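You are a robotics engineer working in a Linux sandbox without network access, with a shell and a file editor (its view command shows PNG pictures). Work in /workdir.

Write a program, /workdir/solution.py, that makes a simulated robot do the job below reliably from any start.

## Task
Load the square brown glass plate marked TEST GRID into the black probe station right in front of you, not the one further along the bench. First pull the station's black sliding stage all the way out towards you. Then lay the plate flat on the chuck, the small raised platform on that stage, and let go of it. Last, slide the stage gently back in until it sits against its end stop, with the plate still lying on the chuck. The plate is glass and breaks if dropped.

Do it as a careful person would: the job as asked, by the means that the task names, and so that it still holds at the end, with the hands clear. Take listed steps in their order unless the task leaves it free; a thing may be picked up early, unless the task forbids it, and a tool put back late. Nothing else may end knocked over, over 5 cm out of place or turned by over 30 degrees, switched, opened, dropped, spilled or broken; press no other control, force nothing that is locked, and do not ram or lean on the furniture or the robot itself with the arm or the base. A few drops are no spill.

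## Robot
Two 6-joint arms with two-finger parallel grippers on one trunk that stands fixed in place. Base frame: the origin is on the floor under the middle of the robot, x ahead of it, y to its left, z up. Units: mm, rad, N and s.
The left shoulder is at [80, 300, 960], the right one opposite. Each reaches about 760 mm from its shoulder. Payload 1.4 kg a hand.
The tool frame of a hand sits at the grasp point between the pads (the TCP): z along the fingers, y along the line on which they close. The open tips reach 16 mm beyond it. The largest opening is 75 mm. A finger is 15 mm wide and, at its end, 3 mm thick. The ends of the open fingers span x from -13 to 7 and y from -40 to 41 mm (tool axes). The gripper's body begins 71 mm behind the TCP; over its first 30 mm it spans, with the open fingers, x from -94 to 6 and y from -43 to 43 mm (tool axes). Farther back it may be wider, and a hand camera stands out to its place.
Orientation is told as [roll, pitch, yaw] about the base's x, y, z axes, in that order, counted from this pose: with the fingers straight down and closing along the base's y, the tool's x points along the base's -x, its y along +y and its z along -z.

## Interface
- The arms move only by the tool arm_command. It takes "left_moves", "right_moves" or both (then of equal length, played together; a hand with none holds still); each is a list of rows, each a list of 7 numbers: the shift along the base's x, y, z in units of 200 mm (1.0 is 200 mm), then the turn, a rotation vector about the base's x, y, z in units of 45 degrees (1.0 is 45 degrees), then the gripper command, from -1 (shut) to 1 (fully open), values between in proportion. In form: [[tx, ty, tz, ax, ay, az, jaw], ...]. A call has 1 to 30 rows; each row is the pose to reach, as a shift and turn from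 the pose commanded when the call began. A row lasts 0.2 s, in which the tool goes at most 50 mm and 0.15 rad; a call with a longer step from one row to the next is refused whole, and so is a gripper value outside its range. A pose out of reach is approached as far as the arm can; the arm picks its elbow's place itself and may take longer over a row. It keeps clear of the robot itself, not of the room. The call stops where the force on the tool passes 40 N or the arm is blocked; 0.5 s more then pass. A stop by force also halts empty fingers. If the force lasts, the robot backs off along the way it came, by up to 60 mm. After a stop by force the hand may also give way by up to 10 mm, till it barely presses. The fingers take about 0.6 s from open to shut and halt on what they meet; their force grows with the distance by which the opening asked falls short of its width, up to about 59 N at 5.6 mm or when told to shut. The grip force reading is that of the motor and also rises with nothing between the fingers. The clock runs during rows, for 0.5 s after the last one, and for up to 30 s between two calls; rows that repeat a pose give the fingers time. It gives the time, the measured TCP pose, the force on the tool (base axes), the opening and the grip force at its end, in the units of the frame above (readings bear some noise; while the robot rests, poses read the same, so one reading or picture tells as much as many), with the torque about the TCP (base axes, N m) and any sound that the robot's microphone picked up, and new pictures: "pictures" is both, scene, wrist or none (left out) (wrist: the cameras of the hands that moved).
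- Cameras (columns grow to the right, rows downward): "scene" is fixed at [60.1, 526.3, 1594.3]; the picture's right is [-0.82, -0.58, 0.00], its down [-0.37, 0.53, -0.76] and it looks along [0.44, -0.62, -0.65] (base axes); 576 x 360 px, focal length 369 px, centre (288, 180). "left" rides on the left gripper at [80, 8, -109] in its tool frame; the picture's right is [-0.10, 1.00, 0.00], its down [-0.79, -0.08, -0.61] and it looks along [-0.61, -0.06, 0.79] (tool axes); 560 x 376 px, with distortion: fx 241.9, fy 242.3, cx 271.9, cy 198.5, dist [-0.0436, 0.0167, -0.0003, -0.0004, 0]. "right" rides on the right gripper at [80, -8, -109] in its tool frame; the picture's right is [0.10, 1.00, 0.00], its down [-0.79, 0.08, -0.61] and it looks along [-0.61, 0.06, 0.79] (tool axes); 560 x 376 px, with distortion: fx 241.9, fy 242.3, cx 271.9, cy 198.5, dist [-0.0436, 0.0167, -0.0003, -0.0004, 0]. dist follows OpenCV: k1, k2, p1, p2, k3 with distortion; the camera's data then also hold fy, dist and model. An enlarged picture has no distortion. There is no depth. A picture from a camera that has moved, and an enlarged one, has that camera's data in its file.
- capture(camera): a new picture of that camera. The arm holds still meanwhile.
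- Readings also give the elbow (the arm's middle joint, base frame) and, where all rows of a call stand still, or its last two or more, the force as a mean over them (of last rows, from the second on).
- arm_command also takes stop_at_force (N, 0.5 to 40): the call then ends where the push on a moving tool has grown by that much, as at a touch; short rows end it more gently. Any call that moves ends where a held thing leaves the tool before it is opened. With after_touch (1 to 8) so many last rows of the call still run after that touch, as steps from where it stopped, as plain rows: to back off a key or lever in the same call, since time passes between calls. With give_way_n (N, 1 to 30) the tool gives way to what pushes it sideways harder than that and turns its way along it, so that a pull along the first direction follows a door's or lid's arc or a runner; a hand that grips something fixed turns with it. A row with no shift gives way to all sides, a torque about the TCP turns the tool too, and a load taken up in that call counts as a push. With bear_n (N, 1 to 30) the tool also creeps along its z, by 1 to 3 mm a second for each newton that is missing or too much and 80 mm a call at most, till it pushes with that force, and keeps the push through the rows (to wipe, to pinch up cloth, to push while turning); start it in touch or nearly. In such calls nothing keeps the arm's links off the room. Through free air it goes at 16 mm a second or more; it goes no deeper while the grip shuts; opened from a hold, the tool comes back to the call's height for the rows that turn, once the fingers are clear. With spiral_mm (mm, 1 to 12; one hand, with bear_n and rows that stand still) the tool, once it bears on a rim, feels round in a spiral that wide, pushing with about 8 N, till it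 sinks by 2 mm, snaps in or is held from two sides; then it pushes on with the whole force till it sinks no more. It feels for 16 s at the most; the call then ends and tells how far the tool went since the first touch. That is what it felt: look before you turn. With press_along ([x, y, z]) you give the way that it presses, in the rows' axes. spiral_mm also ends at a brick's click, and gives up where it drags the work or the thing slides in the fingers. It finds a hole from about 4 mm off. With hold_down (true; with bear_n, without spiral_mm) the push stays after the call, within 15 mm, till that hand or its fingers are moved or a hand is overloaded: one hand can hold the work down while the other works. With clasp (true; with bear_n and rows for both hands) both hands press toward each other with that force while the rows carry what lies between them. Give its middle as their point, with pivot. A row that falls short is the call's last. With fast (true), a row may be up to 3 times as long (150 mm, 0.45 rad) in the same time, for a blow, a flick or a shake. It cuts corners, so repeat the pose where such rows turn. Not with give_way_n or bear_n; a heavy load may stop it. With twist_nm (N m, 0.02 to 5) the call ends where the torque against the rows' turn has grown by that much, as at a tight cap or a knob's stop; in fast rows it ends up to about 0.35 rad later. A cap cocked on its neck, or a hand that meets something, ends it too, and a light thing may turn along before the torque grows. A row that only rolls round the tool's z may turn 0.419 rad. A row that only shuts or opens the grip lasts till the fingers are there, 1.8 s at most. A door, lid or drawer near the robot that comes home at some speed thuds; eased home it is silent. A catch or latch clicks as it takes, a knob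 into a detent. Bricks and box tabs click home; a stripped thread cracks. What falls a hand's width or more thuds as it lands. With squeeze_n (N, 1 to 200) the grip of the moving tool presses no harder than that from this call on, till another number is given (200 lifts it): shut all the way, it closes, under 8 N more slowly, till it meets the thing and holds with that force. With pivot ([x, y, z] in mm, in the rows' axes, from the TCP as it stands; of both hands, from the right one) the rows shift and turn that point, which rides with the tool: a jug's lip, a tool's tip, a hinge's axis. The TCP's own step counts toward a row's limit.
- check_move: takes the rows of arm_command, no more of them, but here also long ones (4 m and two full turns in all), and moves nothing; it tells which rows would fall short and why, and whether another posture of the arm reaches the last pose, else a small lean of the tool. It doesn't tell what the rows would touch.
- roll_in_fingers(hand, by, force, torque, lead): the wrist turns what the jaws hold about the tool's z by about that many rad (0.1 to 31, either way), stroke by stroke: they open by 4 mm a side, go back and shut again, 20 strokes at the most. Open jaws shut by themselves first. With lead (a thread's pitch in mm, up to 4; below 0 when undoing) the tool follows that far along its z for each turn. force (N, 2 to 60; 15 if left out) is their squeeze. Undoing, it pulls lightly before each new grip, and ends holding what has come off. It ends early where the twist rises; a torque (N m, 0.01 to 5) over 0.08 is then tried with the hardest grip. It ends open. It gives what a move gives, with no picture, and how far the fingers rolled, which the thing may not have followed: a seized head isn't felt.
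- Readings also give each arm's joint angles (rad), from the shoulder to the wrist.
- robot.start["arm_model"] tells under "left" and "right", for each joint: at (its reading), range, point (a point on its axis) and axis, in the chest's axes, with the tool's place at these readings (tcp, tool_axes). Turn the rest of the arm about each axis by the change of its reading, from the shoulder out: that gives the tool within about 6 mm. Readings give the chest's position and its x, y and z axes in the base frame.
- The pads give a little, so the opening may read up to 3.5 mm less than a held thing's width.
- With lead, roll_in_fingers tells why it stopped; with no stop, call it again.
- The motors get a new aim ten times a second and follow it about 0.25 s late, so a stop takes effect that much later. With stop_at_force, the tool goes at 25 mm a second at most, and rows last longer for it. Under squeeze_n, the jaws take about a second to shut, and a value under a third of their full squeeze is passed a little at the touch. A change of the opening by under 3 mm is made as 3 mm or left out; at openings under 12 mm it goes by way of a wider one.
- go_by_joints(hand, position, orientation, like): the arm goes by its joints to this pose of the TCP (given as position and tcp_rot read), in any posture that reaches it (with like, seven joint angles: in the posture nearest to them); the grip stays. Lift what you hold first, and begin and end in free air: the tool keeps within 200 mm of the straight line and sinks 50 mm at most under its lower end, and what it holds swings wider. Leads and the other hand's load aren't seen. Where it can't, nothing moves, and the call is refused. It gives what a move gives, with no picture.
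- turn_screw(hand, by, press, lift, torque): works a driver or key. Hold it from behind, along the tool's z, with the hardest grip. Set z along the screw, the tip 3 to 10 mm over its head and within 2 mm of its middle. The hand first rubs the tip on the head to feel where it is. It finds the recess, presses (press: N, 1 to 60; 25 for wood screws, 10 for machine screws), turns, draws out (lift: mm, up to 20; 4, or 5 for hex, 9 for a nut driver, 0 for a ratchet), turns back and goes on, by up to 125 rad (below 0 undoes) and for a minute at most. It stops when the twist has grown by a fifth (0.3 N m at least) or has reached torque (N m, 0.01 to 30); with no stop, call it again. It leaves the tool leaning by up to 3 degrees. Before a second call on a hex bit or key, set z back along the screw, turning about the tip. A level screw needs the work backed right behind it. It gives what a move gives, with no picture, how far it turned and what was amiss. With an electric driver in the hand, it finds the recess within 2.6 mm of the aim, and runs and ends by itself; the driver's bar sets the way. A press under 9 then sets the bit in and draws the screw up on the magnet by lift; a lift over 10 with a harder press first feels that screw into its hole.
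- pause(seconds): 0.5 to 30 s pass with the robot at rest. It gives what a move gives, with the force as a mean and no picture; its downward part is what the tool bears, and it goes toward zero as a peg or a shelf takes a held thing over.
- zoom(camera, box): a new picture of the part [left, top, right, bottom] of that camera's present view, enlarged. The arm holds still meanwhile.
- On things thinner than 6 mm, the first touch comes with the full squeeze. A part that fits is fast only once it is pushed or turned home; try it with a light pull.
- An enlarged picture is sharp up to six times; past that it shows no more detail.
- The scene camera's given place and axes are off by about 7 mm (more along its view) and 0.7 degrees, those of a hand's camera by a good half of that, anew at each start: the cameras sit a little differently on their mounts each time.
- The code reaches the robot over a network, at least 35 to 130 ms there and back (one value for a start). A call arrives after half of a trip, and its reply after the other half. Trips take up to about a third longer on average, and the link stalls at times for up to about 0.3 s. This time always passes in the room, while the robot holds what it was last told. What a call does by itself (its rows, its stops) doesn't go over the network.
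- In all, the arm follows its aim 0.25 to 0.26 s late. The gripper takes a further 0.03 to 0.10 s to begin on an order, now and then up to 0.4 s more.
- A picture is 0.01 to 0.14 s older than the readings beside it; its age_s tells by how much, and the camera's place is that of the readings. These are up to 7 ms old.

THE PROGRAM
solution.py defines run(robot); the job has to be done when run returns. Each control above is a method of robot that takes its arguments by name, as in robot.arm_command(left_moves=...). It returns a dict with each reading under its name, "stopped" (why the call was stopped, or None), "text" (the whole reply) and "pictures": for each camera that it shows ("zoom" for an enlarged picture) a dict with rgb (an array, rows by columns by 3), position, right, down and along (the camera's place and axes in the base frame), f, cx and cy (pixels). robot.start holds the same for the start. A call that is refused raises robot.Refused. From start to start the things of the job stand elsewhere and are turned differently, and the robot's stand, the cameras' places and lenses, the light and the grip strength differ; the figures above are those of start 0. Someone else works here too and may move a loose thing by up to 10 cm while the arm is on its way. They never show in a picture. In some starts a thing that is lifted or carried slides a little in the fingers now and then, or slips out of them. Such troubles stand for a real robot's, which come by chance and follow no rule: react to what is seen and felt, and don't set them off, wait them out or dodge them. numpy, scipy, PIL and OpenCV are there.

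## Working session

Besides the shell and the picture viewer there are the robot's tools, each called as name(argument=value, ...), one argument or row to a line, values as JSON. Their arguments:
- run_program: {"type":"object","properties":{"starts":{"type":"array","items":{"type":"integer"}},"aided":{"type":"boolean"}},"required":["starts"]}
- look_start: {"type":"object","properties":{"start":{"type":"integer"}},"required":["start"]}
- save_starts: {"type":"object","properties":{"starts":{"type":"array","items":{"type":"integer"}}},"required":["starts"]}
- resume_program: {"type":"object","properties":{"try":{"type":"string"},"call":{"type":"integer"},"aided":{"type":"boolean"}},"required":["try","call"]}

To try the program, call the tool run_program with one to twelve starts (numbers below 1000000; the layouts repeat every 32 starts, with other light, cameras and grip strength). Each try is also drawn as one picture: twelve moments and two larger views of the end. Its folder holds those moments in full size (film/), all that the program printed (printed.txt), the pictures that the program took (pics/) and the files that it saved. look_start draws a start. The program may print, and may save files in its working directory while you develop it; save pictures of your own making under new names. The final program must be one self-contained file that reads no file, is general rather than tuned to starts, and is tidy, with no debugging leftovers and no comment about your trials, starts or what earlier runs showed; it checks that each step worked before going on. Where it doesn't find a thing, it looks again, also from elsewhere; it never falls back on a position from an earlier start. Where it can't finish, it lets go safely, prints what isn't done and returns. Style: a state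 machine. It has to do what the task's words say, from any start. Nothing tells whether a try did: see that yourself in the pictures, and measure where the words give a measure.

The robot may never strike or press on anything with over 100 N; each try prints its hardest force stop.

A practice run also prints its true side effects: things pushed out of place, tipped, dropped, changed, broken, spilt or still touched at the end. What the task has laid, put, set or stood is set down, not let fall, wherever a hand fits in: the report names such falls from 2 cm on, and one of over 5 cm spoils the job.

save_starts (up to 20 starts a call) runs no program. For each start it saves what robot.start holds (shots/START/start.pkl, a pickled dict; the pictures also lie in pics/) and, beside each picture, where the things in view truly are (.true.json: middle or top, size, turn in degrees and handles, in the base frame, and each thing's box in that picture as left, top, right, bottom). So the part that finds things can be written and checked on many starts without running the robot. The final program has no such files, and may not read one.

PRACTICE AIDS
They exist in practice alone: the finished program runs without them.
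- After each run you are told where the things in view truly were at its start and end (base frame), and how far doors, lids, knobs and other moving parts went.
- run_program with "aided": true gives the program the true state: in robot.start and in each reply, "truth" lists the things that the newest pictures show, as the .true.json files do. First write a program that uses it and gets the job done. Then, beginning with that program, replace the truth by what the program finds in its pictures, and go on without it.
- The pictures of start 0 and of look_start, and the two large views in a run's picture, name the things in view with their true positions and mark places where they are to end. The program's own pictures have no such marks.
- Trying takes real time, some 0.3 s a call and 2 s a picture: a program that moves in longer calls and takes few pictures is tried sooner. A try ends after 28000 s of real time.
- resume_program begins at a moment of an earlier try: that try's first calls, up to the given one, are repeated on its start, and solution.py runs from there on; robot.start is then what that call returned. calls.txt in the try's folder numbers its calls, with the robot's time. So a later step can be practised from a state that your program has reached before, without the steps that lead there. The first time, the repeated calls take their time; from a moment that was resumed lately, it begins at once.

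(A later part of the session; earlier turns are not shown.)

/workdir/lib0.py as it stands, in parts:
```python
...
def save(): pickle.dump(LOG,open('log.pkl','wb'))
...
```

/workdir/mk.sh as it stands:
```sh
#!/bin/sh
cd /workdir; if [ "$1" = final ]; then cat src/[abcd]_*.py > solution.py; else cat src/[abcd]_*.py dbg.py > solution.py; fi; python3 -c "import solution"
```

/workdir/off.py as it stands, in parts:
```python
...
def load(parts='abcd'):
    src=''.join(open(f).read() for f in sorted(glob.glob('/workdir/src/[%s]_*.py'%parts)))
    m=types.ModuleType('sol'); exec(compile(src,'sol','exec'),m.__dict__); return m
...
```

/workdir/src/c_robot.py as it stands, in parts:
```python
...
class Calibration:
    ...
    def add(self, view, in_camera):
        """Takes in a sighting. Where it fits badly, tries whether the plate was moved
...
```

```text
truly, at the end (base frame, mm): probe station 2 stage middle [759.0, 40.0, 1009.0], slid to -0.0 (shut 0.0, open 190.0); photomask middle [760.0, 40.0, 1106.0], turned 5.0 degrees; probe station 2 chuck top [760.0, 40.0, 1105.0], turned -90.0 degrees; ohmmeter lead middle [528.0, 248.0, 981.0]; breakdown tester lead middle [511.0, 217.0, 918.0]; ohmmeter range knob middle [568.0, 350.0, 1047.0], turned to 0.0 degrees (shut 0.0, open 180.0); breakdown tester range knob middle [563.0, 350.0, 947.0], turned to 0.0 degrees (shut 0.0, open 180.0); computer mouse middle [570.0, -740.0, 919.0], turned -10.0 degrees; probe station 2 ring light switch middle [557.0, -87.0, 977.0], turned to -0.0 degrees (shut 0.0, open 50.0); capacitance meter power switch middle [562.0, -833.0, 944.0], turned to -0.0 degrees (shut 0.0, open 50.0); computer monitor middle [770.0, -465.0, 1133.0], turned -90.0 degrees; ohmmeter power switch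 middle [567.0, 542.0, 1044.0], turned to -0.0 degrees (shut 0.0, open 50.0); ohmmeter middle [715.0, 410.0, 1050.0], turned -90.0 degrees
truly, parts that move: probe station 2 stage slides from 0 (shut) to 190 (open) mm: 0 at the start, 0 to 190 on the way, -0 at the end; breakdown tester range knob turns from 0 (shut) to 180 (open) degrees: 0 at the start, 0 to 0 on the way, 0 at the end; ohmmeter range knob turns from 0 (shut) to 180 (open) degrees: 0 at the start, 0 to 0 on the way, 0 at the end; breakdown tester power switch turns from 0 (shut) to 50 (open) degrees: -0 at the start, -0 to -0 on the way, -0 at the end; ohmmeter power switch turns from 0 (shut) to 50 (open) degrees: -0 at the start, -0 to -0 on the way, -0 at the end; probe station 2 vacuum switch turns from 0 (shut) to 50 (open) degrees: -0 at the start, -0 to -0 on the way, -0 at the end; probe station 2 ring light switch turns from 0 (shut) to 50 (open) degrees: -0 at the start, -0 to -0 on the way, -0 at the end; probe station 2 probe lift lever turns from 0 (shut) to 36 (open) degrees: 36 at the start, 36 to 36 on the way, 36 at the end
Done.

start 97: the program ran to its end; ended at 201 s after 162 calls; force stops 0; side effects: none; picture: runs/037_start97/film.png
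truly, at the start (base frame, mm): probe station 2 stage middle [809.0, 40.0, 1009.0], slid to 0.0 (shut 0.0, open 190.0); photomask middle [621.0, -271.0, 901.0], turned -92.0 degrees; probe station 2 chuck top [810.0, 40.0, 1105.0], turned -90.0 degrees; breakdown tester lead middle [561.0, 217.0, 918.0]; ohmmeter lead middle [578.0, 248.0, 981.0]; breakdown tester range knob middle [613.0, 350.0, 947.0], turned to 0.0 degrees (shut 0.0, open 180.0); breakdown tester run button middle [620.0, 398.0, 952.0], slid to -0.0 (shut 0.0, open 4.0); probe station 2 vacuum switch middle [607.0, 165.0, 977.0], turned to -0.0 degrees (shut 0.0, open 50.0); ohmmeter range knob middle [618.0, 350.0, 1047.0], turned to 0.0 degrees (shut 0.0, open 180.0); ohmmeter run button middle [625.0, 398.0, 1052.0], slid to -0.0 (shut 0.0, open 4.0); probe station 2 ring light switch middle [607.0, -87.0, 977.0], turned to -0.0 degrees (shut 0.0, open 50.0); ohmmeter power switch middle [617.0, 542.0, 1044.0], turned to -0.0 degrees (shut 0.0, open 50.0); breakdown tester middle [760.0, 410.0, 950.0], turned -90.0 degrees; ohmmeter middle [765.0, 410.0, 1050.0], turned -90.0 degrees
truly, at the end (base frame, mm): probe station 2 stage middle [809.0, 40.0, 1009.0], slid to -0.0 (shut 0.0, open 190.0); photomask middle [807.0, 42.0, 1106.0], turned -87.0 degrees; probe station 2 chuck top [810.0, 40.0, 1105.0], turned -90.0 degrees; ohmmeter lead middle [578.0, 248.0, 981.0]; breakdown tester lead middle [561.0, 217.0, 918.0]; probe station 2 vacuum switch middle [607.0, 165.0, 977.0], turned to -0.0 degrees (shut 0.0, open 50.0); ohmmeter range knob middle [618.0, 350.0, 1047.0], turned to 0.0 degrees (shut 0.0, open 180.0); ohmmeter run button middle [625.0, 398.0, 1052.0], slid to -0.0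 (shut 0.0, open 4.0); breakdown tester range knob middle [613.0, 350.0, 947.0], turned to 0.0 degrees (shut 0.0, open 180.0); breakdown tester run button middle [620.0, 398.0, 952.0], slid to -0.0 (shut 0.0, open 4.0); computer mouse middle [620.0, -740.0, 919.0], turned -10.0 degrees; probe station 2 ring light switch middle [607.0, -87.0, 977.0], turned to -0.0 degrees (shut 0.0, open 50.0); capacitance meter power switch middle [612.0, -833.0, 944.0], turned to -0.0 degrees (shut 0.0, open 50.0); ohmmeter power switch middle [617.0, 542.0, 1044.0], turned to -0.0 degrees (shut 0.0, open 50.0)
truly, parts that move: probe station 2 stage slides from 0 (shut) to 190 (open) mm: 0 at the start, 0 to 190 on the way, -0 at the end; breakdown tester range knob turns from 0 (shut) to 180 (open) degrees: 0 at the start, 0 to 0 on the way, 0 at the end; breakdown tester run button slides from 0 (shut) to 4 (open) mm: -0 at the start, -0 to -0 on the way, -0 at the end; probe station 2 vacuum switch turns from 0 (shut) to 50 (open) degrees: -0 at the start, -0 to -0 on the way, -0 at the end; ohmmeter range knob turns from 0 (shut) to 180 (open) degrees: 0 at the start, 0 to 0 on the way, 0 at the end; ohmmeter run button slides from 0 (shut) to 4 (open) mm: -0 at the start, -0 to -0 on the way, -0 at the end; probe station 2 ring light switch turns from 0 (shut) to 50 (open) degrees: -0 at the start, -0 to -0 on the way, -0 at the end; ohmmeter power switch turns from 0 (shut) to 50 (open) degrees: -0 at the start, -0 to -0 on the way, -0 at the end
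Done.

start 100: the program ran to its end; ended at 208 s after 171 calls; force stops 0; side effects: none; picture: runs/037_start100/film.png
truly, at the start (base frame, mm): probe station 2 stage middle [809.0, 40.0, 1009.0], slid to 0.0 (shut 0.0, open 190.0); photomask middle [625.0, -313.0, 901.0], turned 57.0 degrees; probe station 2 chuck top [810.0, 40.0, 1105.0], turned -90.0 degrees; breakdown tester lead middle [561.0, 217.0, 918.0]; probe station 2 vacuum switch middle [607.0, 165.0, 977.0], turned to -0.0 degrees (shut 0.0, open 50.0); probe station 2 ring light switch middle [607.0, -87.0, 977.0], turned to -0.0 degrees (shut 0.0, open 50.0); breakdown tester middle [760.0, 410.0, 950.0], turned -90.0 degrees
truly, at the end (base frame, mm): probe station 2 stage middle [809.0, 40.0, 1009.0], slid to -0.0 (shut 0.0, open 190.0); photomask middle [809.0, 41.0, 1106.0], turned 5.0 degrees; probe station 2 chuck top [810.0, 40.0, 1105.0], turned -90.0 degrees; breakdown tester lead middle [561.0, 217.0, 918.0]; probe station 2 vacuum switch middle [607.0, 165.0, 977.0], turned to -0.0 degrees (shut 0.0, open 50.0); computer mouse middle [620.0, -740.0, 919.0], turned -10.0 degrees; probe station 2 ring light switch middle [607.0, -87.0, 977.0], turned to -0.0 degrees (shut 0.0, open 50.0); capacitance meter power switch middle [612.0, -833.0, 944.0], turned to -0.0 degrees (shut 0.0, open 50.0)
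truly, parts that move: probe station 2 stage slides from 0 (shut) to 190 (open) mm: 0 at the start, 0 to 190 on the way, -0 at the end; probe station 2 vacuum switch turns from 0 (shut) to 50 (open) degrees: -0 at the start, -0 to -0 on the way, -0 at the end; probe station 2 ring light switch turns from 0 (shut) to 50 (open) degrees: -0 at the start, -0 to -0 on the way, -0 at the end; breakdown tester range knob turns from 0 (shut) to 180 (open) degrees: 0 at the start, 0 to 0 on the way, 0 at the end; ohmmeter range knob turns from 0 (shut) to 180 (open) degrees: 0 at the start, 0 to 0 on the way, 0 at the end; breakdown tester run button slides from 0 (shut) to 4 (open) mm: -0 at the start, -0 to -0 on the way, -0 at the end; ohmmeter run button slides from 0 (shut) to 4 (open) mm: -0 at the start, -0 to -0 on the way, -0 at the end; probe station 2 probe lift lever turns from 0 (shut) to 36 (open) degrees: 36 at the start, 36 to 36 on the way, 36 at the end
Done.

start 103: the program ran to its end; ended at 185 s after 148 calls; force stops 0; side effects: none; picture: runs/037_start103/film.png
truly, at the start (base frame, mm): probe station 2 stage middle [809.0, 40.0, 1009.0], slid to 0.0 (shut 0.0, open 190.0); photomask middle [640.0, -337.0, 901.0], turned -74.0 degrees; probe station 2 chuck top [810.0, 40.0, 1105.0], turned -90.0 degrees; breakdown tester lead middle [561.0, 217.0, 918.0]; ohmmeter lead middle [578.0, 248.0, 981.0]; breakdown tester range knob middle [613.0, 350.0, 947.0], turned to 0.0 degrees (shut 0.0, open 180.0); breakdown tester run button middle [620.0, 398.0, 952.0], slid to -0.0 (shut 0.0, open 4.0); probe station 2 vacuum switch middle [607.0, 165.0, 977.0], turned to -0.0 degrees (shut 0.0, open 50.0); ohmmeter range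 knob middle [618.0, 350.0, 1047.0], turned to 0.0 degrees (shut 0.0, open 180.0); ohmmeter run button middle [625.0, 398.0, 1052.0], slid to -0.0 (shut 0.0, open 4.0); probe station 2 ring light switch middle [607.0, -87.0, 977.0], turned to -0.0 degrees (shut 0.0, open 50.0); breakdown tester middle [760.0, 410.0, 950.0], turned -90.0 degrees; ohmmeter middle [765.0, 410.0, 1050.0], turned -90.0 degrees
truly, at the end (base frame, mm): probe station 2 stage middle [809.0, 40.0, 1009.0], slid to -0.0 (shut 0.0, open 190.0); photomask middle [808.0, 39.0, 1106.0], turned -85.0 degrees; probe station 2 chuck top [810.0, 40.0, 1105.0], turned -90.0 degrees; ohmmeter lead middle [578.0, 248.0, 981.0]; breakdown tester lead middle [561.0, 217.0, 918.0]; probe station 2 vacuum switch middle [607.0, 165.0, 977.0], turned to -0.0 degrees (shut 0.0, open 50.0); ohmmeter range knob middle [618.0, 350.0, 1047.0], turned to 0.0 degrees (shut 0.0, open 180.0); ohmmeter run button middle [625.0, 398.0, 1052.0], slid to -0.0 (shut 0.0, open 4.0); breakdown tester range knob middle [613.0, 350.0, 947.0], turned to 0.0 degrees (shut 0.0, open 180.0); breakdown tester run button middle [620.0, 398.0, 952.0], slid to -0.0 (shut 0.0, open 4.0); computer mouse middle [620.0, -740.0, 919.0], turned -10.0 degrees; probe station 2 ring light switch middle [607.0, -87.0, 977.0], turned to -0.0 degrees (shut 0.0, open 50.0); capacitance meter power switch middle [612.0, -833.0, 944.0], turned to -0.0 degrees (shut 0.0, open 50.0)
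truly, parts that move: probe station 2 stage slides from 0 (shut) to 190 (open) mm: 0 at the start, 0 to 190 on the way, -0 at the end; breakdown tester range knob turns from 0 (shut) to 180 (open) degrees: 0 at the start, 0 to 0 on the way, 0 at the end; breakdown tester run button slides from 0 (shut) to 4 (open) mm: -0 at the start, -0 to -0 on the way, -0 at the end; probe station 2 vacuum switch turns from 0 (shut) to 50 (open) degrees: -0 at the start, -0 to -0 on the way, -0 at the end; ohmmeter range knob turns from 0 (shut) to 180 (open) degrees: 0 at the start, 0 to 0 on the way, 0 at the end; ohmmeter run button slides from 0 (shut) to 4 (open) mm: -0 at the start, -0 to -0 on the way, -0 at the end; probe station 2 ring light switch turns from 0 (shut) to 50 (open) degrees: -0 at the start, -0 to -0 on the way, -0 at the end; capacitance meter power switch turns from 0 (shut) to 50 (open) degrees: -0 at the start, -0 to -0 on the way, -0 at the end
Done.

start 104: the program ran to its end; ended at 183 s after 150 calls; force stops 0; side effects: none; picture: runs/037_start104/film.png
truly, at the start (base frame, mm): probe station 2 stage middle [809.0, 40.0, 1009.0], slid to 0.0 (shut 0.0, open 190.0); photomask middle [555.0, -326.0, 901.0], turned 6.0 degrees; probe station 2 chuck top [810.0, 40.0, 1105.0], turned -90.0 degrees; breakdown tester lead middle [561.0, 217.0, 918.0]; ohmmeter lead middle [578.0, 248.0, 981.0]; breakdown tester range knob middle [613.0, 350.0, 947.0], turned to 0.0 degrees (shut 0.0, open 180.0); breakdown tester run button middle [620.0, 398.0, 952.0], slid to -0.0 (shut 0.0, open 4.0); probe station 2 vacuum switch middle [607.0, 165.0, 977.0], turned to -0.0 degrees (shut 0.0, open 50.0); ohmmeter range knob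 middle [618.0, 350.0, 1047.0], turned to 0.0 degrees (shut 0.0, open 180.0); ohmmeter run button middle [625.0, 398.0, 1052.0], slid to -0.0 (shut 0.0, open 4.0); probe station 2 ring light switch middle [607.0, -87.0, 977.0], turned to -0.0 degrees (shut 0.0, open 50.0); breakdown tester middle [760.0, 410.0, 950.0], turned -90.0 degrees; ohmmeter middle [765.0, 410.0, 1050.0], turned -90.0 degrees; lab stool middle [620.0, -130.0, 333.0], turned -110.0 degrees
truly, at the end (base frame, mm): probe station 2 stage middle [809.0, 40.0, 1009.0], slid to 0.1 (shut 0.0, open 190.0); photomask middle [808.0, 40.0, 1106.0], turned 5.0 degrees; probe station 2 chuck top [810.0, 40.0, 1105.0], turned -90.0 degrees; ohmmeter lead middle [578.0, 248.0, 981.0]; breakdown tester lead middle [561.0, 217.0, 918.0]; probe station 2 vacuum switch middle [607.0, 165.0, 977.0], turned to -0.0 degrees (shut 0.0, open 50.0); ohmmeter range knob middle [618.0, 350.0, 1047.0], turned to 0.0 degrees (shut 0.0, open 180.0); ohmmeter run button middle [625.0, 398.0, 1052.0], slid to -0.0 (shut 0.0, open 4.0); breakdown tester range knob middle [613.0, 350.0, 947.0], turned to 0.0 degrees (shut 0.0, open 180.0); breakdown tester run button middle [620.0, 398.0, 952.0], slid to -0.0 (shut 0.0, open 4.0); computer mouse middle [620.0, -740.0, 919.0], turned -10.0 degrees; probe station 2 ring light switch middle [607.0, -87.0, 977.0], turned to -0.0 degrees (shut 0.0, open 50.0); capacitance meter power switch middle [612.0, -833.0, 944.0], turned to -0.0 degrees (shut 0.0, open 50.0)
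truly, parts that move: probe station 2 stage slides from 0 (shut) to 190 (open) mm: 0 at the start, 0 to 190 on the way, 0.1 at the end; breakdown tester range knob turns from 0 (shut) to 180 (open) degrees: 0 at the start, 0 to 0 on the way, 0 at the end; breakdown tester run button slides from 0 (shut) to 4 (open) mm: -0 at the start, -0 to -0 on the way, -0 at the end; probe station 2 vacuum switch turns from 0 (shut) to 50 (open) degrees: -0 at the start, -0 to -0 on the way, -0 at the end; ohmmeter range knob turns from 0 (shut) to 180 (open) degrees: 0 at the start, 0 to 0 on the way, 0 at the end; ohmmeter run button slides from 0 (shut) to 4 (open) mm: -0 at the start, -0 to -0 on the way, -0 at the end; probe station 2 ring light switch turns from 0 (shut) to 50 (open) degrees: -0 at the start, -0 to -0 on the way, -0 at the end; probe station 2 probe lift lever turns from 0 (shut) to 36 (open) degrees: 36 at the start, 36 to 36 on the way, 36 at the end
Done.

start 105: the program ran to its end; ended at 253 s after 191 calls; force stops 0; side effects: none; picture: runs/037_start105/film.png
truly, at the start (base frame, mm): probe station 2 stage middle [759.0, 90.0, 1009.0], slid to 0.0 (shut 0.0, open 190.0); photomask middle [568.0, -263.0, 901.0], turned -28.0 degrees; probe station 2 chuck top [760.0, 90.0, 1105.0], turned -90.0 degrees; breakdown tester lead middle [511.0, 267.0, 918.0]; ohmmeter lead middle [528.0, 298.0, 981.0]; breakdown tester range knob middle [563.0, 400.0, 947.0], turned to 0.0 degrees (shut 0.0, open 180.0); breakdown tester run button middle [570.0, 448.0, 952.0], slid to -0.0 (shut 0.0, open 4.0); ohmmeter range knob middle [568.0, 400.0, 1047.0], turned to 0.0 degrees (shut 0.0, open 180.0); ohmmeter run button middle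 [575.0, 448.0, 1052.0], slid to -0.0 (shut 0.0, open 4.0); probe station 2 ring light switch middle [557.0, -37.0, 977.0], turned to -0.0 degrees (shut 0.0, open 50.0); breakdown tester power switch middle [562.0, 592.0, 944.0], turned to -0.0 degrees (shut 0.0, open 50.0); breakdown tester middle [710.0, 460.0, 950.0], turned -90.0 degrees; ohmmeter power switch middle [567.0, 592.0, 1044.0], turned to -0.0 degrees (shut 0.0, open 50.0); ohmmeter middle [715.0, 460.0, 1050.0], turned -90.0 degrees; computer mouse middle [570.0, -690.0, 919.0], turned -10.0 degrees; lab stool middle [570.0, -80.0, 333.0], turned -110.0 degrees
truly, at the end (base frame, mm): probe station 2 stage middle [759.0, 90.0, 1009.0], slid to -0.0 (shut 0.0, open 190.0); photomask middle [758.0, 88.0, 1106.0], turned -84.0 degrees; probe station 2 chuck top [760.0, 90.0, 1105.0], turned -90.0 degrees; ohmmeter lead middle [528.0, 298.0, 981.0]; probe station 2 vacuum switch middle [557.0, 215.0, 977.0], turned to -0.0 degrees (shut 0.0, open 50.0); breakdown tester lead middle [511.0, 267.0, 918.0]; ohmmeter range knob middle [568.0, 400.0, 1047.0], turned to 0.0 degrees (shut 0.0, open 180.0); computer mouse middle [570.0, -690.0, 919.0], turned -10.0 degrees; ohmmeter run button middle [575.0, 448.0, 1052.0], slid to -0.0 (shut 0.0, open 4.0); breakdown tester range knob middle [563.0, 400.0, 947.0], turned to 0.0 degrees (shut 0.0, open 180.0); probe station 2 ring light switch middle [557.0, -37.0, 977.0], turned to -0.0 degrees (shut 0.0, open 50.0); capacitance meter power switch middle [562.0, -783.0, 944.0], turned to -0.0 degrees (shut 0.0, open 50.0); breakdown tester run button middle [570.0, 448.0, 952.0], slid to -0.0 (shut 0.0, open 4.0); computer monitor middle [771.0, -415.0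, 1133.0], turned -91.0 degrees
truly, parts that move: probe station 2 stage slides from 0 (shut) to 190 (open) mm: 0 at the start, 0 to 190 on the way, -0 at the end; breakdown tester range knob turns from 0 (shut) to 180 (open) degrees: 0 at the start, 0 to 0 on the way, 0 at the end; breakdown tester run button slides from 0 (shut) to 4 (open) mm: -0 at the start, -0 to -0 on the way, -0 at the end; ohmmeter range knob turns from 0 (shut) to 180 (open) degrees: 0 at the start, 0 to 0 on the way, 0 at the end; ohmmeter run button slides from 0 (shut) to 4 (open) mm: -0 at the start, -0 to -0 on the way, -0 at the end; probe station 2 ring light switch turns from 0 (shut) to 50 (open) degrees: -0 at the start, -0 to -0 on the way, -0 at the end; breakdown tester power switch turns from 0 (shut) to 50 (open) degrees: -0 at the start, -0 to -0 on the way, -0 at the end; ohmmeter power switch turns from 0 (shut) to 50 (open) degrees: -0 at the start, -0 to -0 on the way, -0 at the end
slide_plate: the plate is no longer where it was
Done.

start 106: the program ran to its end; ended at 202 s after 167 calls; force stops 0; side effects: none; picture: runs/037_start106/film.png
truly, at the start (base frame, mm): probe station 2 stage middle [809.0, -10.0, 1009.0], slid to 0.0 (shut 0.0, open 190.0); photomask middle [600.0, -398.0, 901.0], turned -89.0 degrees; probe station 2 chuck top [810.0, -10.0, 1105.0], turned -90.0 degrees; breakdown tester lead middle [561.0, 167.0, 918.0]; breakdown tester range knob middle [613.0, 300.0, 947.0], turned to 0.0 degrees (shut 0.0, open 180.0); ohmmeter lead middle [578.0, 198.0, 981.0]; ohmmeter range knob middle [618.0, 300.0, 1047.0], turned to 0.0 degrees (shut 0.0, open 180.0); probe station 2 ring light switch middle [607.0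, -137.0, 977.0], turned to -0.0 degrees (shut 0.0, open 50.0); breakdown tester power switch middle [612.0, 492.0, 944.0], turned to -0.0 degrees (shut 0.0, open 50.0); probe station 2 vacuum switch middle [607.0, 115.0, 977.0], turned to -0.0 degrees (shut 0.0, open 50.0); breakdown tester middle [760.0, 360.0, 950.0], turned -90.0 degrees; ohmmeter middle [765.0, 360.0, 1050.0], turned -90.0 degrees; lab stool middle [620.0, -180.0, 333.0], turned -110.0 degrees
truly, at the end (base frame, mm): probe station 2 stage middle [809.0, -10.0, 1009.0], slid to -0.0 (shut 0.0, open 190.0); photomask middle [809.0, -8.0, 1106.0], turned -85.0 degrees; probe station 2 chuck top [810.0, -10.0, 1105.0], turned -90.0 degrees; ohmmeter lead middle [578.0, 198.0, 981.0]; breakdown tester lead middle [561.0, 167.0, 918.0]; ohmmeter range knob middle [618.0, 300.0, 1047.0], turned to 0.0 degrees (shut 0.0, open 180.0); probe station 2 vacuum switch middle [607.0, 115.0, 977.0], turned to -0.0 degrees (shut 0.0, open 50.0); breakdown tester range knob middle [613.0, 300.0, 947.0], turned to 0.0 degrees (shut 0.0, open 180.0); computer mouse middle [620.0, -790.0, 919.0], turned -10.0 degrees
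truly, parts that move: probe station 2 stage slides from 0 (shut) to 190 (open) mm: 0 at the start, 0 to 190 on the way, -0 at the end; breakdown tester range knob turns from 0 (shut) to 180 (open) degrees: 0 at the start, 0 to 0 on the way, 0 at the end; ohmmeter range knob turns from 0 (shut) to 180 (open) degrees: 0 at the start, 0 to 0 on the way, 0 at the end; probe station 2 ring light switch turns from 0 (shut) to 50 (open) degrees: -0 at the start, -0 to -0 on the way, -0 at the end; breakdown tester power switch turns from 0 (shut) to 50 (open) degrees: -0 at the start, -0 to -0 on the way, -0 at the end; probe station 2 vacuum switch turns from 0 (shut) to 50 (open) degrees: -0 at the start, -0 to -0 on the way, -0 at the end; probe station 2 probe lift lever turns from 0 (shut) to 36 (open) degrees: 36 at the start, 36 to 36 on the way, 36 at the end; ohmmeter run button slides from 0 (shut) to 4 (open) mm: -0 at the start, -0 to -0 on the way, -0 at the end
slide_plate: the plate is no longer where it was
Done.

start 108: the program ran to its end; ended at 207 s after 166 calls; force stops 0; side effects: none; picture: runs/037_start108/film.png
truly, at the start (base frame, mm): probe station 2 stage middle [759.0, 40.0, 1009.0], slid to 0.0 (shut 0.0, open 190.0); photomask middle [528.0, -283.0, 901.0], turned 21.0 degrees; probe station 2 chuck top [760.0, 40.0, 1105.0], turned -90.0 degrees; breakdown tester lead middle [511.0, 217.0, 918.0]; breakdown tester range knob middle [563.0, 350.0, 947.0], turned to 0.0 degrees (shut 0.0, open 180.0); breakdown tester run button middle [570.0, 398.0, 952.0], slid to -0.0 (shut 0.0, open 4.0); ohmmeter range knob middle [568.0, 350.0, 1047.0], turned to 0.0 degrees (shut 0.0, open 180.0); ohmmeter run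 button middle [575.0, 398.0, 1052.0], slid to -0.0 (shut 0.0, open 4.0); probe station 2 ring light switch middle [557.0, -87.0, 977.0], turned to -0.0 degrees (shut 0.0, open 50.0); breakdown tester power switch middle [562.0, 542.0, 944.0], turned to -0.0 degrees (shut 0.0, open 50.0); ohmmeter power switch middle [567.0, 542.0, 1044.0], turned to -0.0 degrees (shut 0.0, open 50.0); breakdown tester middle [710.0, 410.0, 950.0], turned -90.0 degrees; ohmmeter middle [715.0, 410.0, 1050.0], turned -90.0 degrees; lab stool middle [570.0, -130.0, 333.0], turned -110.0 degrees
truly, at the end (base frame, mm): probe station 2 stage middle [759.0, 40.0, 1009.0], slid to -0.0 (shut 0.0, open 190.0); photomask middle [761.0, 40.0, 1106.0], turned 5.0 degrees; probe station 2 chuck top [760.0, 40.0, 1105.0], turned -90.0 degrees; ohmmeter lead middle [528.0, 248.0, 981.0]; probe station 2 vacuum switch middle [557.0, 165.0, 977.0], turned to -0.0 degrees (shut 0.0, open 50.0); breakdown tester lead middle [511.0, 217.0, 918.0]; ohmmeter range knob middle [568.0, 350.0, 1047.0], turned to 0.0 degrees (shut 0.0, open 180.0); ohmmeter run button middle [575.0, 398.0, 1052.0], slid to -0.0 (shut 0.0, open 4.0); breakdown tester range knob middle [563.0, 350.0, 947.0], turned to 0.0 degrees (shut 0.0, open 180.0); breakdown tester run button middle [570.0, 398.0, 952.0], slid to -0.0 (shut 0.0, open 4.0); computer mouse middle [570.0, -740.0, 919.0], turned -10.0 degrees; probe station 2 ring light switch middle [557.0, -87.0, 977.0], turned to -0.0 degrees (shut 0.0, open 50.0); source meter power switch middle [567.0, -833.0, 1056.0], turned to 50.0 degrees (shut 0.0, open 50.0); computer monitor middle [770.0, -465.0, 1133.0], turned -90.0 degrees; capacitance meter power switch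 middle [562.0, -833.0, 944.0], turned to -0.0 degrees (shut 0.0, open 50.0); ohmmeter power switch middle [567.0, 542.0, 1044.0], turned to -0.0 degrees (shut 0.0, open 50.0)
truly, parts that move: probe station 2 stage slides from 0 (shut) to 190 (open) mm: 0 at the start, 0 to 190 on the way, -0 at the end; breakdown tester range knob turns from 0 (shut) to 180 (open) degrees: 0 at the start, 0 to 0 on the way, 0 at the end; breakdown tester run button slides from 0 (shut) to 4 (open) mm: -0 at the start, -0 to -0 on the way, -0 at the end; ohmmeter range knob turns from 0 (shut) to 180 (open) degrees: 0 at the start, 0 to 0 on the way, 0 at the end; ohmmeter run button slides from 0 (shut) to 4 (open) mm: -0 at the start, -0 to -0 on the way, -0 at the end; probe station 2 ring light switch turns from 0 (shut) to 50 (open) degrees: -0 at the start, -0 to -0 on the way, -0 at the end; breakdown tester power switch turns from 0 (shut) to 50 (open) degrees: -0 at the start, -0 to -0 on the way, -0 at the end; ohmmeter power switch turns from 0 (shut) to 50 (open) degrees: -0 at the start, -0 to -0 on the way, -0 at the end
slide_plate: the plate is no longer where it was
Done.

start 114: the program ran to its end; ended at 181 s after 135 calls; force stops 0; side effects: none; picture: runs/037_start114/film.png
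truly, at the start (base frame, mm): probe station 2 stage middle [809.0, -10.0, 1009.0], slid to 0.0 (shut 0.0, open 190.0); photomask middle [624.0, -358.0, 901.0], turned 89.0 degrees; probe station 2 chuck top [810.0, -10.0, 1105.0], turned -90.0 degrees; breakdown tester lead middle [561.0, 167.0, 918.0]; breakdown tester range knob middle [613.0, 300.0, 947.0], turned to 0.0 degrees (shut 0.0, open 180.0); ohmmeter lead middle [578.0, 198.0, 981.0]; ohmmeter range knob middle [618.0, 300.0, 1047.0], turned to 0.0 degrees (shut 0.0, open 180.0); probe station 2 ring light switch middle [607.0, -137.0, 977.0], turned to -0.0 degrees (shut 0.0, open 50.0); breakdown tester power switch middle [612.0, 492.0, 944.0], turned to -0.0 degrees (shut 0.0, open 50.0); probe station 2 vacuum switch middle [607.0, 115.0, 977.0], turned to -0.0 degrees (shut 0.0, open 50.0); breakdown tester middle [760.0, 360.0, 950.0], turned -90.0 degrees; ohmmeter middle [765.0, 360.0, 1050.0], turned -90.0 degrees; lab stool middle [620.0, -180.0, 333.0], turned -110.0 degrees
truly, at the end (base frame, mm): probe station 2 stage middle [809.0, -10.0, 1009.0], slid to -0.0 (shut 0.0, open 190.0); photomask middle [810.0, -10.0, 1106.0], turned 95.0 degrees; probe station 2 chuck top [810.0, -10.0, 1105.0], turned -90.0 degrees; ohmmeter lead middle [578.0, 198.0, 981.0]; ohmmeter range knob middle [618.0, 300.0, 1047.0], turned to 0.0 degrees (shut 0.0, open 180.0); breakdown tester lead middle [561.0, 167.0, 918.0]; probe station 2 vacuum switch middle [607.0, 115.0, 977.0], turned to -0.0 degrees (shut 0.0, open 50.0); breakdown tester range knob middle [613.0, 300.0, 947.0], turned to 0.0 degrees (shut 0.0, open 180.0); computer mouse middle [620.0, -790.0, 919.0], turned -10.0 degrees
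truly, parts that move: probe station 2 stage slides from 0 (shut) to 190 (open) mm: 0 at the start, 0 to 190 on the way, -0 at the end; breakdown tester range knob turns from 0 (shut) to 180 (open) degrees: 0 at the start, 0 to 0 on the way, 0 at the end; ohmmeter range knob turns from 0 (shut) to 180 (open) degrees: 0 at the start, 0 to 0 on the way, 0 at the end; probe station 2 ring light switch turns from 0 (shut) to 50 (open) degrees: -0 at the start, -0 to -0 on the way, -0 at the end; breakdown tester power switch turns from 0 (shut) to 50 (open) degrees: -0 at the start, -0 to -0 on the way, -0 at the end; probe station 2 vacuum switch turns from 0 (shut) to 50 (open) degrees: -0 at the start, -0 to -0 on the way, -0 at the end; breakdown tester run button slides from 0 (shut) to 4 (open) mm: -0 at the start, -0 to -0 on the way, -0 at the end; ohmmeter run button slides from 0 (shut) to 4 (open) mm: -0 at the start, -0 to -0 on the way, -0 at the end
Done.
```

View /workdir/runs/037_start105/film.png

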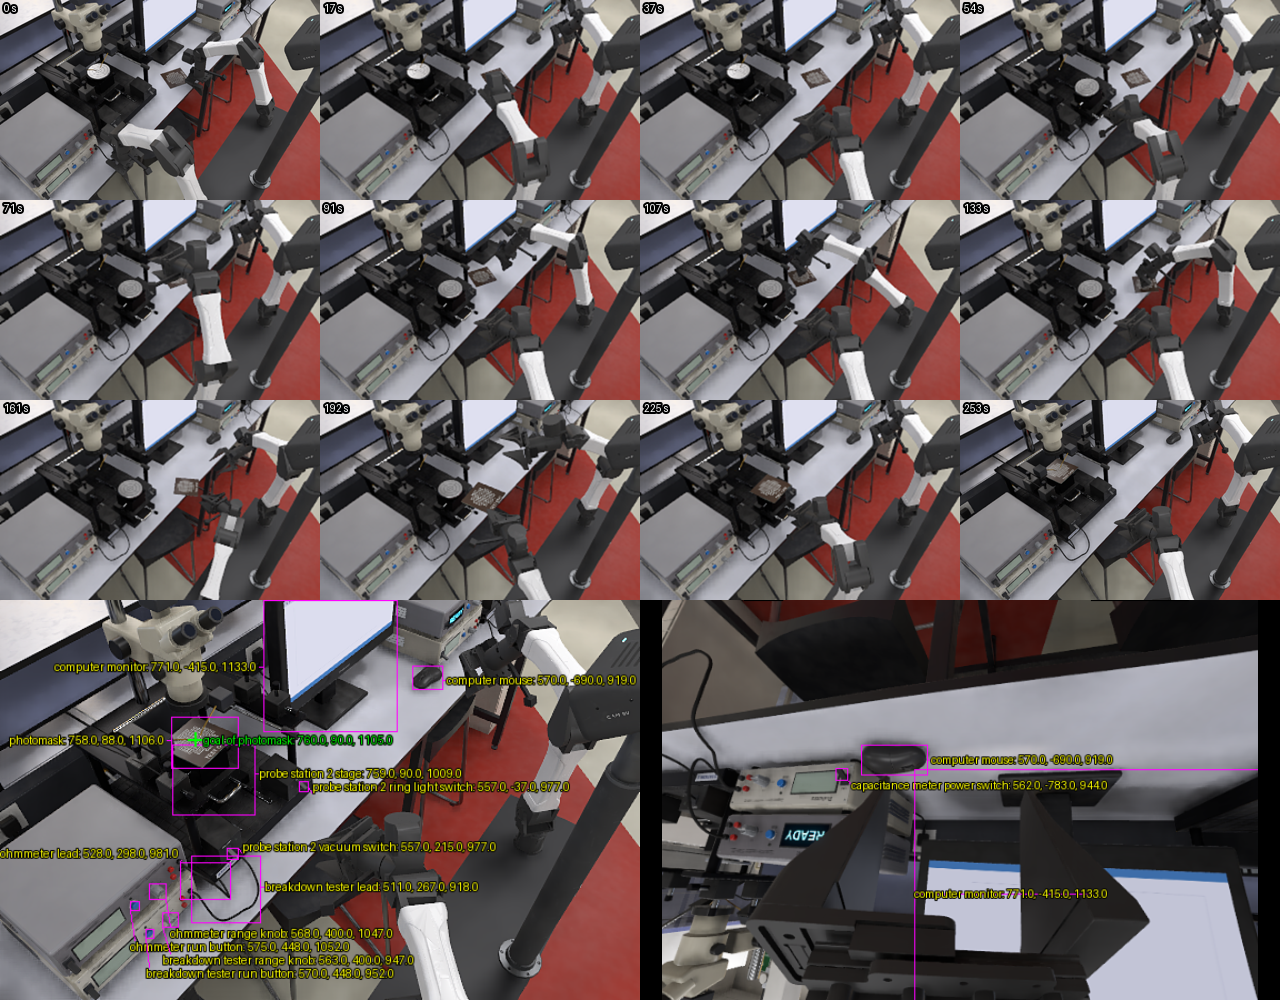

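```bash
cd /workdir && ls runs/037_start105 runs/037_start105/film && ls runs/037_start105/pics | wc -l && cut -c1-170 runs/037_start105/calls.txt | sed -n 50,140p; cat dbg.py; cat dr.py
```

```text
runs/037_start105:
calls.txt
film
film.png
pics
printed.txt
solution.py

runs/037_start105/film:
00_0s.png
01_17s.png
02_37s.png
03_54s.png
04_71s.png
05_91s.png
06_107s.png
07_133s.png
08_161s.png
09_192s.png
10_225s.png
11_253s.png
100
50 67.7 s arm_command
51 68.5 s arm_command
52 71.0 s arm_command
53 71.2 s zoom
54 73.4 s arm_command
55 75.4 s arm_command
56 75.6 s zoom
57 75.8 s capture
58 78.8 s arm_command
59 78.9 s zoom
60 79.3 s capture
61 82.7 s arm_command
62 83.5 s arm_command
63 84.5 s arm_command
64 84.6 s zoom
65 85.1 s zoom
66 86.1 s arm_command
67 87.3 s arm_command
68 89.0 s arm_command
69 90.7 s arm_command
70 92.3 s arm_command
71 94.0 s arm_command
72 96.1 s arm_command
73 97.0 s arm_command
74 98.2 s arm_command
75 99.0 s arm_command
76 101.1 s arm_command
77 101.3 s zoom
78 101.6 s capture
79 104.2 s arm_command
80 105.1 s arm_command
81 105.9 s arm_command
82 106.8 s arm_command
83 107.7 s arm_command
84 108.6 s arm_command
85 109.4 s arm_command
86 109.6 s zoom
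87 112.2 s arm_command
88 112.3 s zoom
89 117.9 s arm_command
90 118.1 s zoom
91 120.1 s arm_command
92 120.2 s zoom
93 122.2 s arm_command
94 123.7 s arm_command
95 126.2 s arm_command
96 126.3 s zoom
97 126.6 s capture
98 128.5 s arm_command
99 129.5 s arm_command
100 130.4 s arm_command
101 130.5 s zoom
102 132.9 s arm_command
103 133.1 s zoom
104 136.2 s arm_command
105 136.6 s zoom
106 139.0 s arm_command
107 139.2 s zoom
108 141.6 s arm_command
109 141.7 s zoom
110 143.7 s arm_command
111 145.1 s arm_command
112 147.4 s arm_command
113 147.6 s zoom
114 147.8 s capture
115 153.0 s arm_command
116 153.1 s zoom
117 155.9 s arm_command
118 156.1 s zoom
119 158.7 s arm_command
120 159.5 s arm_command
121 160.4 s arm_command
122 161.2 s arm_command
123 162.1 s arm_command
124 163.2 s arm_command
125 164.0 s arm_command
126 164.2 s zoom
127 165.7 s arm_command
128 166.6 s arm_command
129 167.5 s arm_command
130 168.3 s arm_command
131 169.2 s arm_command
132 170.1 s arm_command
133 170.9 s arm_command
134 172.6 s arm_command
135 172.7 s zoom
136 176.7 s arm_command
137 178.0 s arm_command
138 179.0 s arm_command
139 185.7 s arm_command
140 186.8 s arm_command


# ---- development aids
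import pickle as _pk, traceback as _tb
np.set_printoptions(precision=1, suppress=True, linewidth=200)
VIEWS = []
def note(*a):
    with open('notes.txt', 'a') as f:
        print(*a, file=f)
def _p(T):
    return None if T is None else '%s yaw %.1f tilt %s' % (T[:3, 3], np.degrees(yaw_of(T[:3, 0])), np.degrees(T[:2, 2]))
def _wrap(owner, name, after):
    f = getattr(owner, name) if not isinstance(owner, dict) else owner[name]
    def g(*a, **k):
        try:
            o = f(*a, **k)
        except Exception as e:
            note('  !', name, repr(e)[:200]); raise
        after(o, *a, **k); return o
    g.__name__ = name
    if isinstance(owner, dict): owner[name] = g
    else: setattr(owner, name, g)
def _keep(v):
    VIEWS.append(dict(rgb=v.rgb, pose=v.pose, focal=v.focal, centre=v.centre, radial=v.radial, name=v.source.name)); return len(VIEWS) - 1
def _played(o, A, aims, **k):
    d = difference(A.aim, A.read_pose())
    note('    .', A.name[0], len(aims), 't%.0f' % A.readings['time_s'], A.pose[:3, 3], 'lag', d[:3], np.degrees(d[3:]), 'F', A.reading('ft_force'), 'gap', A.reading('finger_gap'), A.reading('finger_force'), [k for k in A.readings if 'sound' in k or 'hear' in k] and {k: A.readings.pop(k) for k in list(A.readings) if 'sound' in k or 'hear' in k} or '')
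_wrap(Arm, 'play', _played)
_wrap(Camera, 'capture', lambda o, c: note('  capture', c.name, 'v%d' % _keep(o)))
_wrap(Arm, 'go_look', lambda o, A, p, v: o or note('  unreachable', A.name, v))
_wrap(Arm, 'creep', lambda o, A, *a, **k: note('  creep', o, {a: round(float(b), 1) for a, b in k.items()}))
_G = globals()
_wrap(_G, 'plate_in_camera', lambda o, v, n, y=None: note('  plate', v.source.name, 'v%d' % _keep(v), _p(None if o is None else v.pose @ o), n if o is None else ''))
_wrap(_G, 'chuck_pose', lambda o, v, n: note('  chuck', v.source.name, 'v%d' % _keep(v), _p(o), n if o is None else ''))
_wrap(_G, 'bench_edge', lambda o, v, *n: note('  edge', _p(o)))
_wrap(Calibration, 'add', lambda o, c, *a: note('  cal %.0f' % c.fit(c.places)['cost'], c.places))
_wrap(Job, 'pressing_pose', lambda o, j: note('  press', o[0][:3, 3], o[1], 'yaw %.0f dip %.0f' % (np.degrees(yaw_of(o[0][:3, 2])), np.degrees(np.arcsin(-o[0][2, 2]))), j.offer_misses()[0], np.degrees(j.offer_misses()[1]).round(), len(j.stroke(*o))))
_wrap(Job, 'measure_hold', lambda o, j, *a: note('  held', j.held[:3, 3], 'normal', np.degrees(j.held[[0, 2], 2])))
_wrap(Job, 'handle_grip', lambda o, j, *a: note('  handle', o[:3, 3], 'dip %.0f' % np.degrees(np.arcsin(-o[2, 2]))))
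for _n in [n for n in list(vars(Job))[list(vars(Job)).index('raise_hands'):] if not n.startswith('_') and n != 'run']:
    _wrap(Job, _n, lambda o, j, *a, _n=_n: note('== done', _n, 't%.0f' % j.left.readings['time_s'], 'out %.1f' % j.out, '' if j.laid is None else j.laid[:3, 3]))
def run(robot):
    job = Job(robot)
    try:
        job.run()
    finally:
        for a in (job.left, job.right, job.scene): note('errors', a.name, a.errors[:3], np.degrees(a.errors[3:]))
        _pk.dump(dict(views=VIEWS, sightings=[(v.source.name, v.joints, v.given, s) for v, s in job.calibration.sightings], start={k: v for k, v in robot.start.items()}), open('log.pkl', 'wb'))
import sys,glob,re,numpy as np
num=lambda s:[float(x) for x in re.findall(r'-?\d+\.?\d*',s)]
for pat in sys.argv[1:]:
  for d in sorted(glob.glob('/workdir/runs/%s*'%pat)):
    try: L=open(d+'/notes.txt').read().split('\n')
    except: continue
    print('##',d.split('/')[-1]); on=False
    for l in L:
        if l.startswith('  press'): on=True; hand=None; plate=None; print(l[:130]); last=None
        elif l.startswith('== done slide') or l.startswith('  !'): on=False; l.startswith('  !') and print(l[:120])
        elif on and l.startswith('    . r'):
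            n=num(l[8:].replace(' t',' ')); last=(np.array(n[2:5]),n[5:8],n[8:11],n[11:14])
        elif on and l.startswith('  plate right') and 'None' not in l:
            n=num(l.split('[',1)[1]); p=np.array(n[:4])
            if hand is not None: print('     hand',(last[0]-hand).round(),'plate',(p-plate)[[0,1,3]].round(),'lag',last[1],last[2],'F',last[3])
            hand,plate=last[0],p
        elif l.startswith('  edge'): print(l[:50])
```

```bash
cd /workdir && python3 - <<'E'
from PIL import Image
import glob
fs=['04_71s','05_91s','06_107s','07_133s']
ims=[Image.open('runs/037_start105/film/%s.png'%f).convert('RGB') for f in fs]
print(ims[0].size)
w,h=ims[0].size
box=(int(w*.3),0,int(w*.8),int(h*.6))
cs=[i.crop(box).resize((700,int(700*(box[3]-box[1])/(box[2]-box[0]))),Image.LANCZOS) for i in ims]
W,H=cs[0].size
o=Image.new('RGB',(2*W,2*H))
for k,c in enumerate(cs): o.paste(c,((k%2)*W,(k//2)*H))
o.save('/tmp/m105.png')
E
ls runs/037_start105/pics | sed -n 30,70p | tr '\n' ' '; ls /workdir; ls shots | head -40 | tr '\n' ' '
```

```text
(640, 400)
030_zoom.png 034_left.json 034_left.png 035_zoom.json 035_zoom.png 065_zoom.json 065_zoom.png 068_zoom.json 068_zoom.png 069_right.json 069_right.png 072_zoom.json 072_zoom.png 073_right.json 073_right.png 078_zoom.json 078_zoom.png 079_zoom.json 079_zoom.png 093_zoom.json 093_zoom.png 095_right.json 095_right.png 104_zoom.json 104_zoom.png 106_zoom.json 106_zoom.png 109_zoom.json 109_zoom.png 111_zoom.json 111_zoom.png 116_zoom.json 116_zoom.png 117_right.json 117_right.png 121_zoom.json 121_zoom.png 124_zoom.json 124_zoom.png 126_zoom.json 126_zoom.png D.pkl
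aik.py
ap.py
dbg.py
dr.py
e1.py
e2.py
e3.py
e4.py
e5.py
e6.py
ed.py
final_candidate_1.txt
kin.py
lib0.py
mk.sh
mont.py
off.py
offcal.py
offpress.py
offpress2.py
pics
rect.py
runs
shots
sm.py
solution.py
src
start0
t1.py
t10.py
t11.py
t12.py
t13.py
t14.py
t15.py
t16.py
t17.py
t18.py
t19.py
t2.py
t20.py
t21.py
t22.py
t23.py
t24.py
t25.py
t26.py
t27.py
t28.py
t29.py
t3.py
t30.py
t31.py
t32.py
t33.py
t4.py
t5.py
t6.py
t7.py
t7b.py
t8.py
t9.py
tab.py
v
vis.py
vw.py
0 1 10 12 13 14 15 16 18 19 2 20 21 22 23 24 25 26 27 28 29 3 30 31 4 5 6 7 8 9 
```

View /tmp/m105.png

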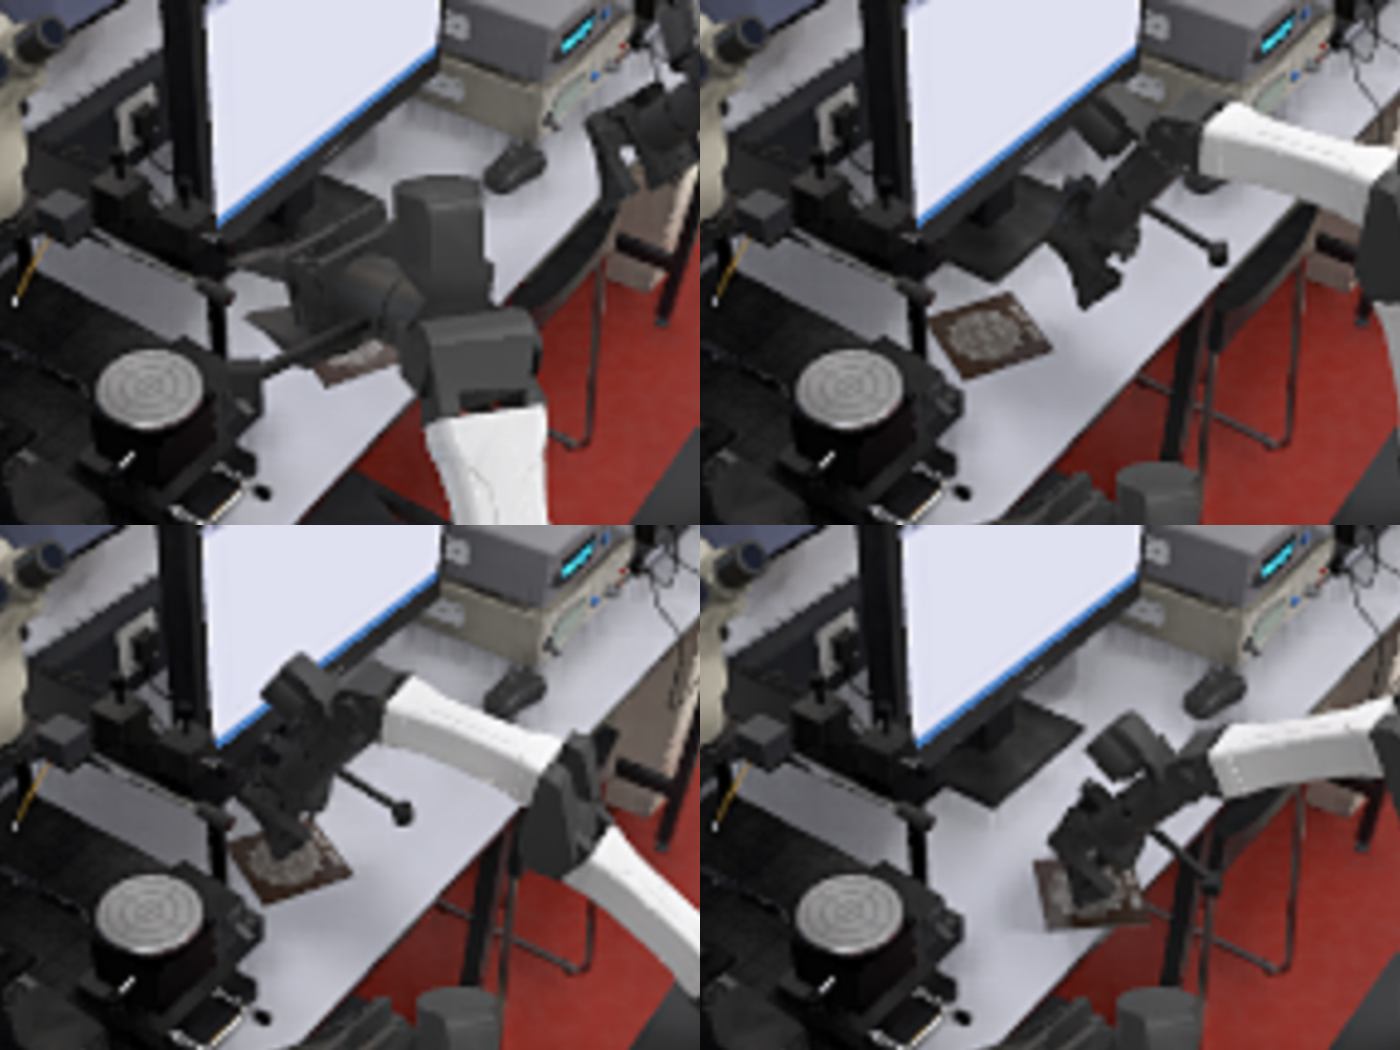

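```bash
cd /workdir && python3 - <<'E'
import json,glob
seen=set()
for f in sorted(glob.glob('shots/*/*.true.json')+glob.glob('shots/*/pics/*.true.json')):
    d=json.load(open(f))
    items=d if isinstance(d,list) else d.get('things',d)
    for it in items:
        s=json.dumps(it)
        if 'monitor' in s or 'mouse' in s:
            k={a:b for a,b in it.items() if a!='box'}
            k=json.dumps(k)
            if k not in seen:
                seen.add(k); print(f,k)
E
grep -n "STATION_PARTS\|STATION_BASE" src/*.py; ./mk.sh
```

```text
shots/21/pics/000_left.true.json {"name": "computer mouse", "centre": [570.0, -690.0, 919.0], "size": [63.0, 112.0, 38.0], "yaw": -10.0, "tilt": 0, "foot_top_z": [900.0, 938.0]}
src/a_geom.py:41:STATION_BASE = ([-190, -185, -210], [250, 185, -155])
src/a_geom.py:42:STATION_PARTS = (STATION_BASE,
src/d_job.py:182:        return clearance(relative(self.station, plate_outline(self.plate)), [STATION_BASE]) < 12
src/d_job.py:215:                    and clearance(relative(self.station, carry(T, outline)), STATION_PARTS) > 6 + spare
```

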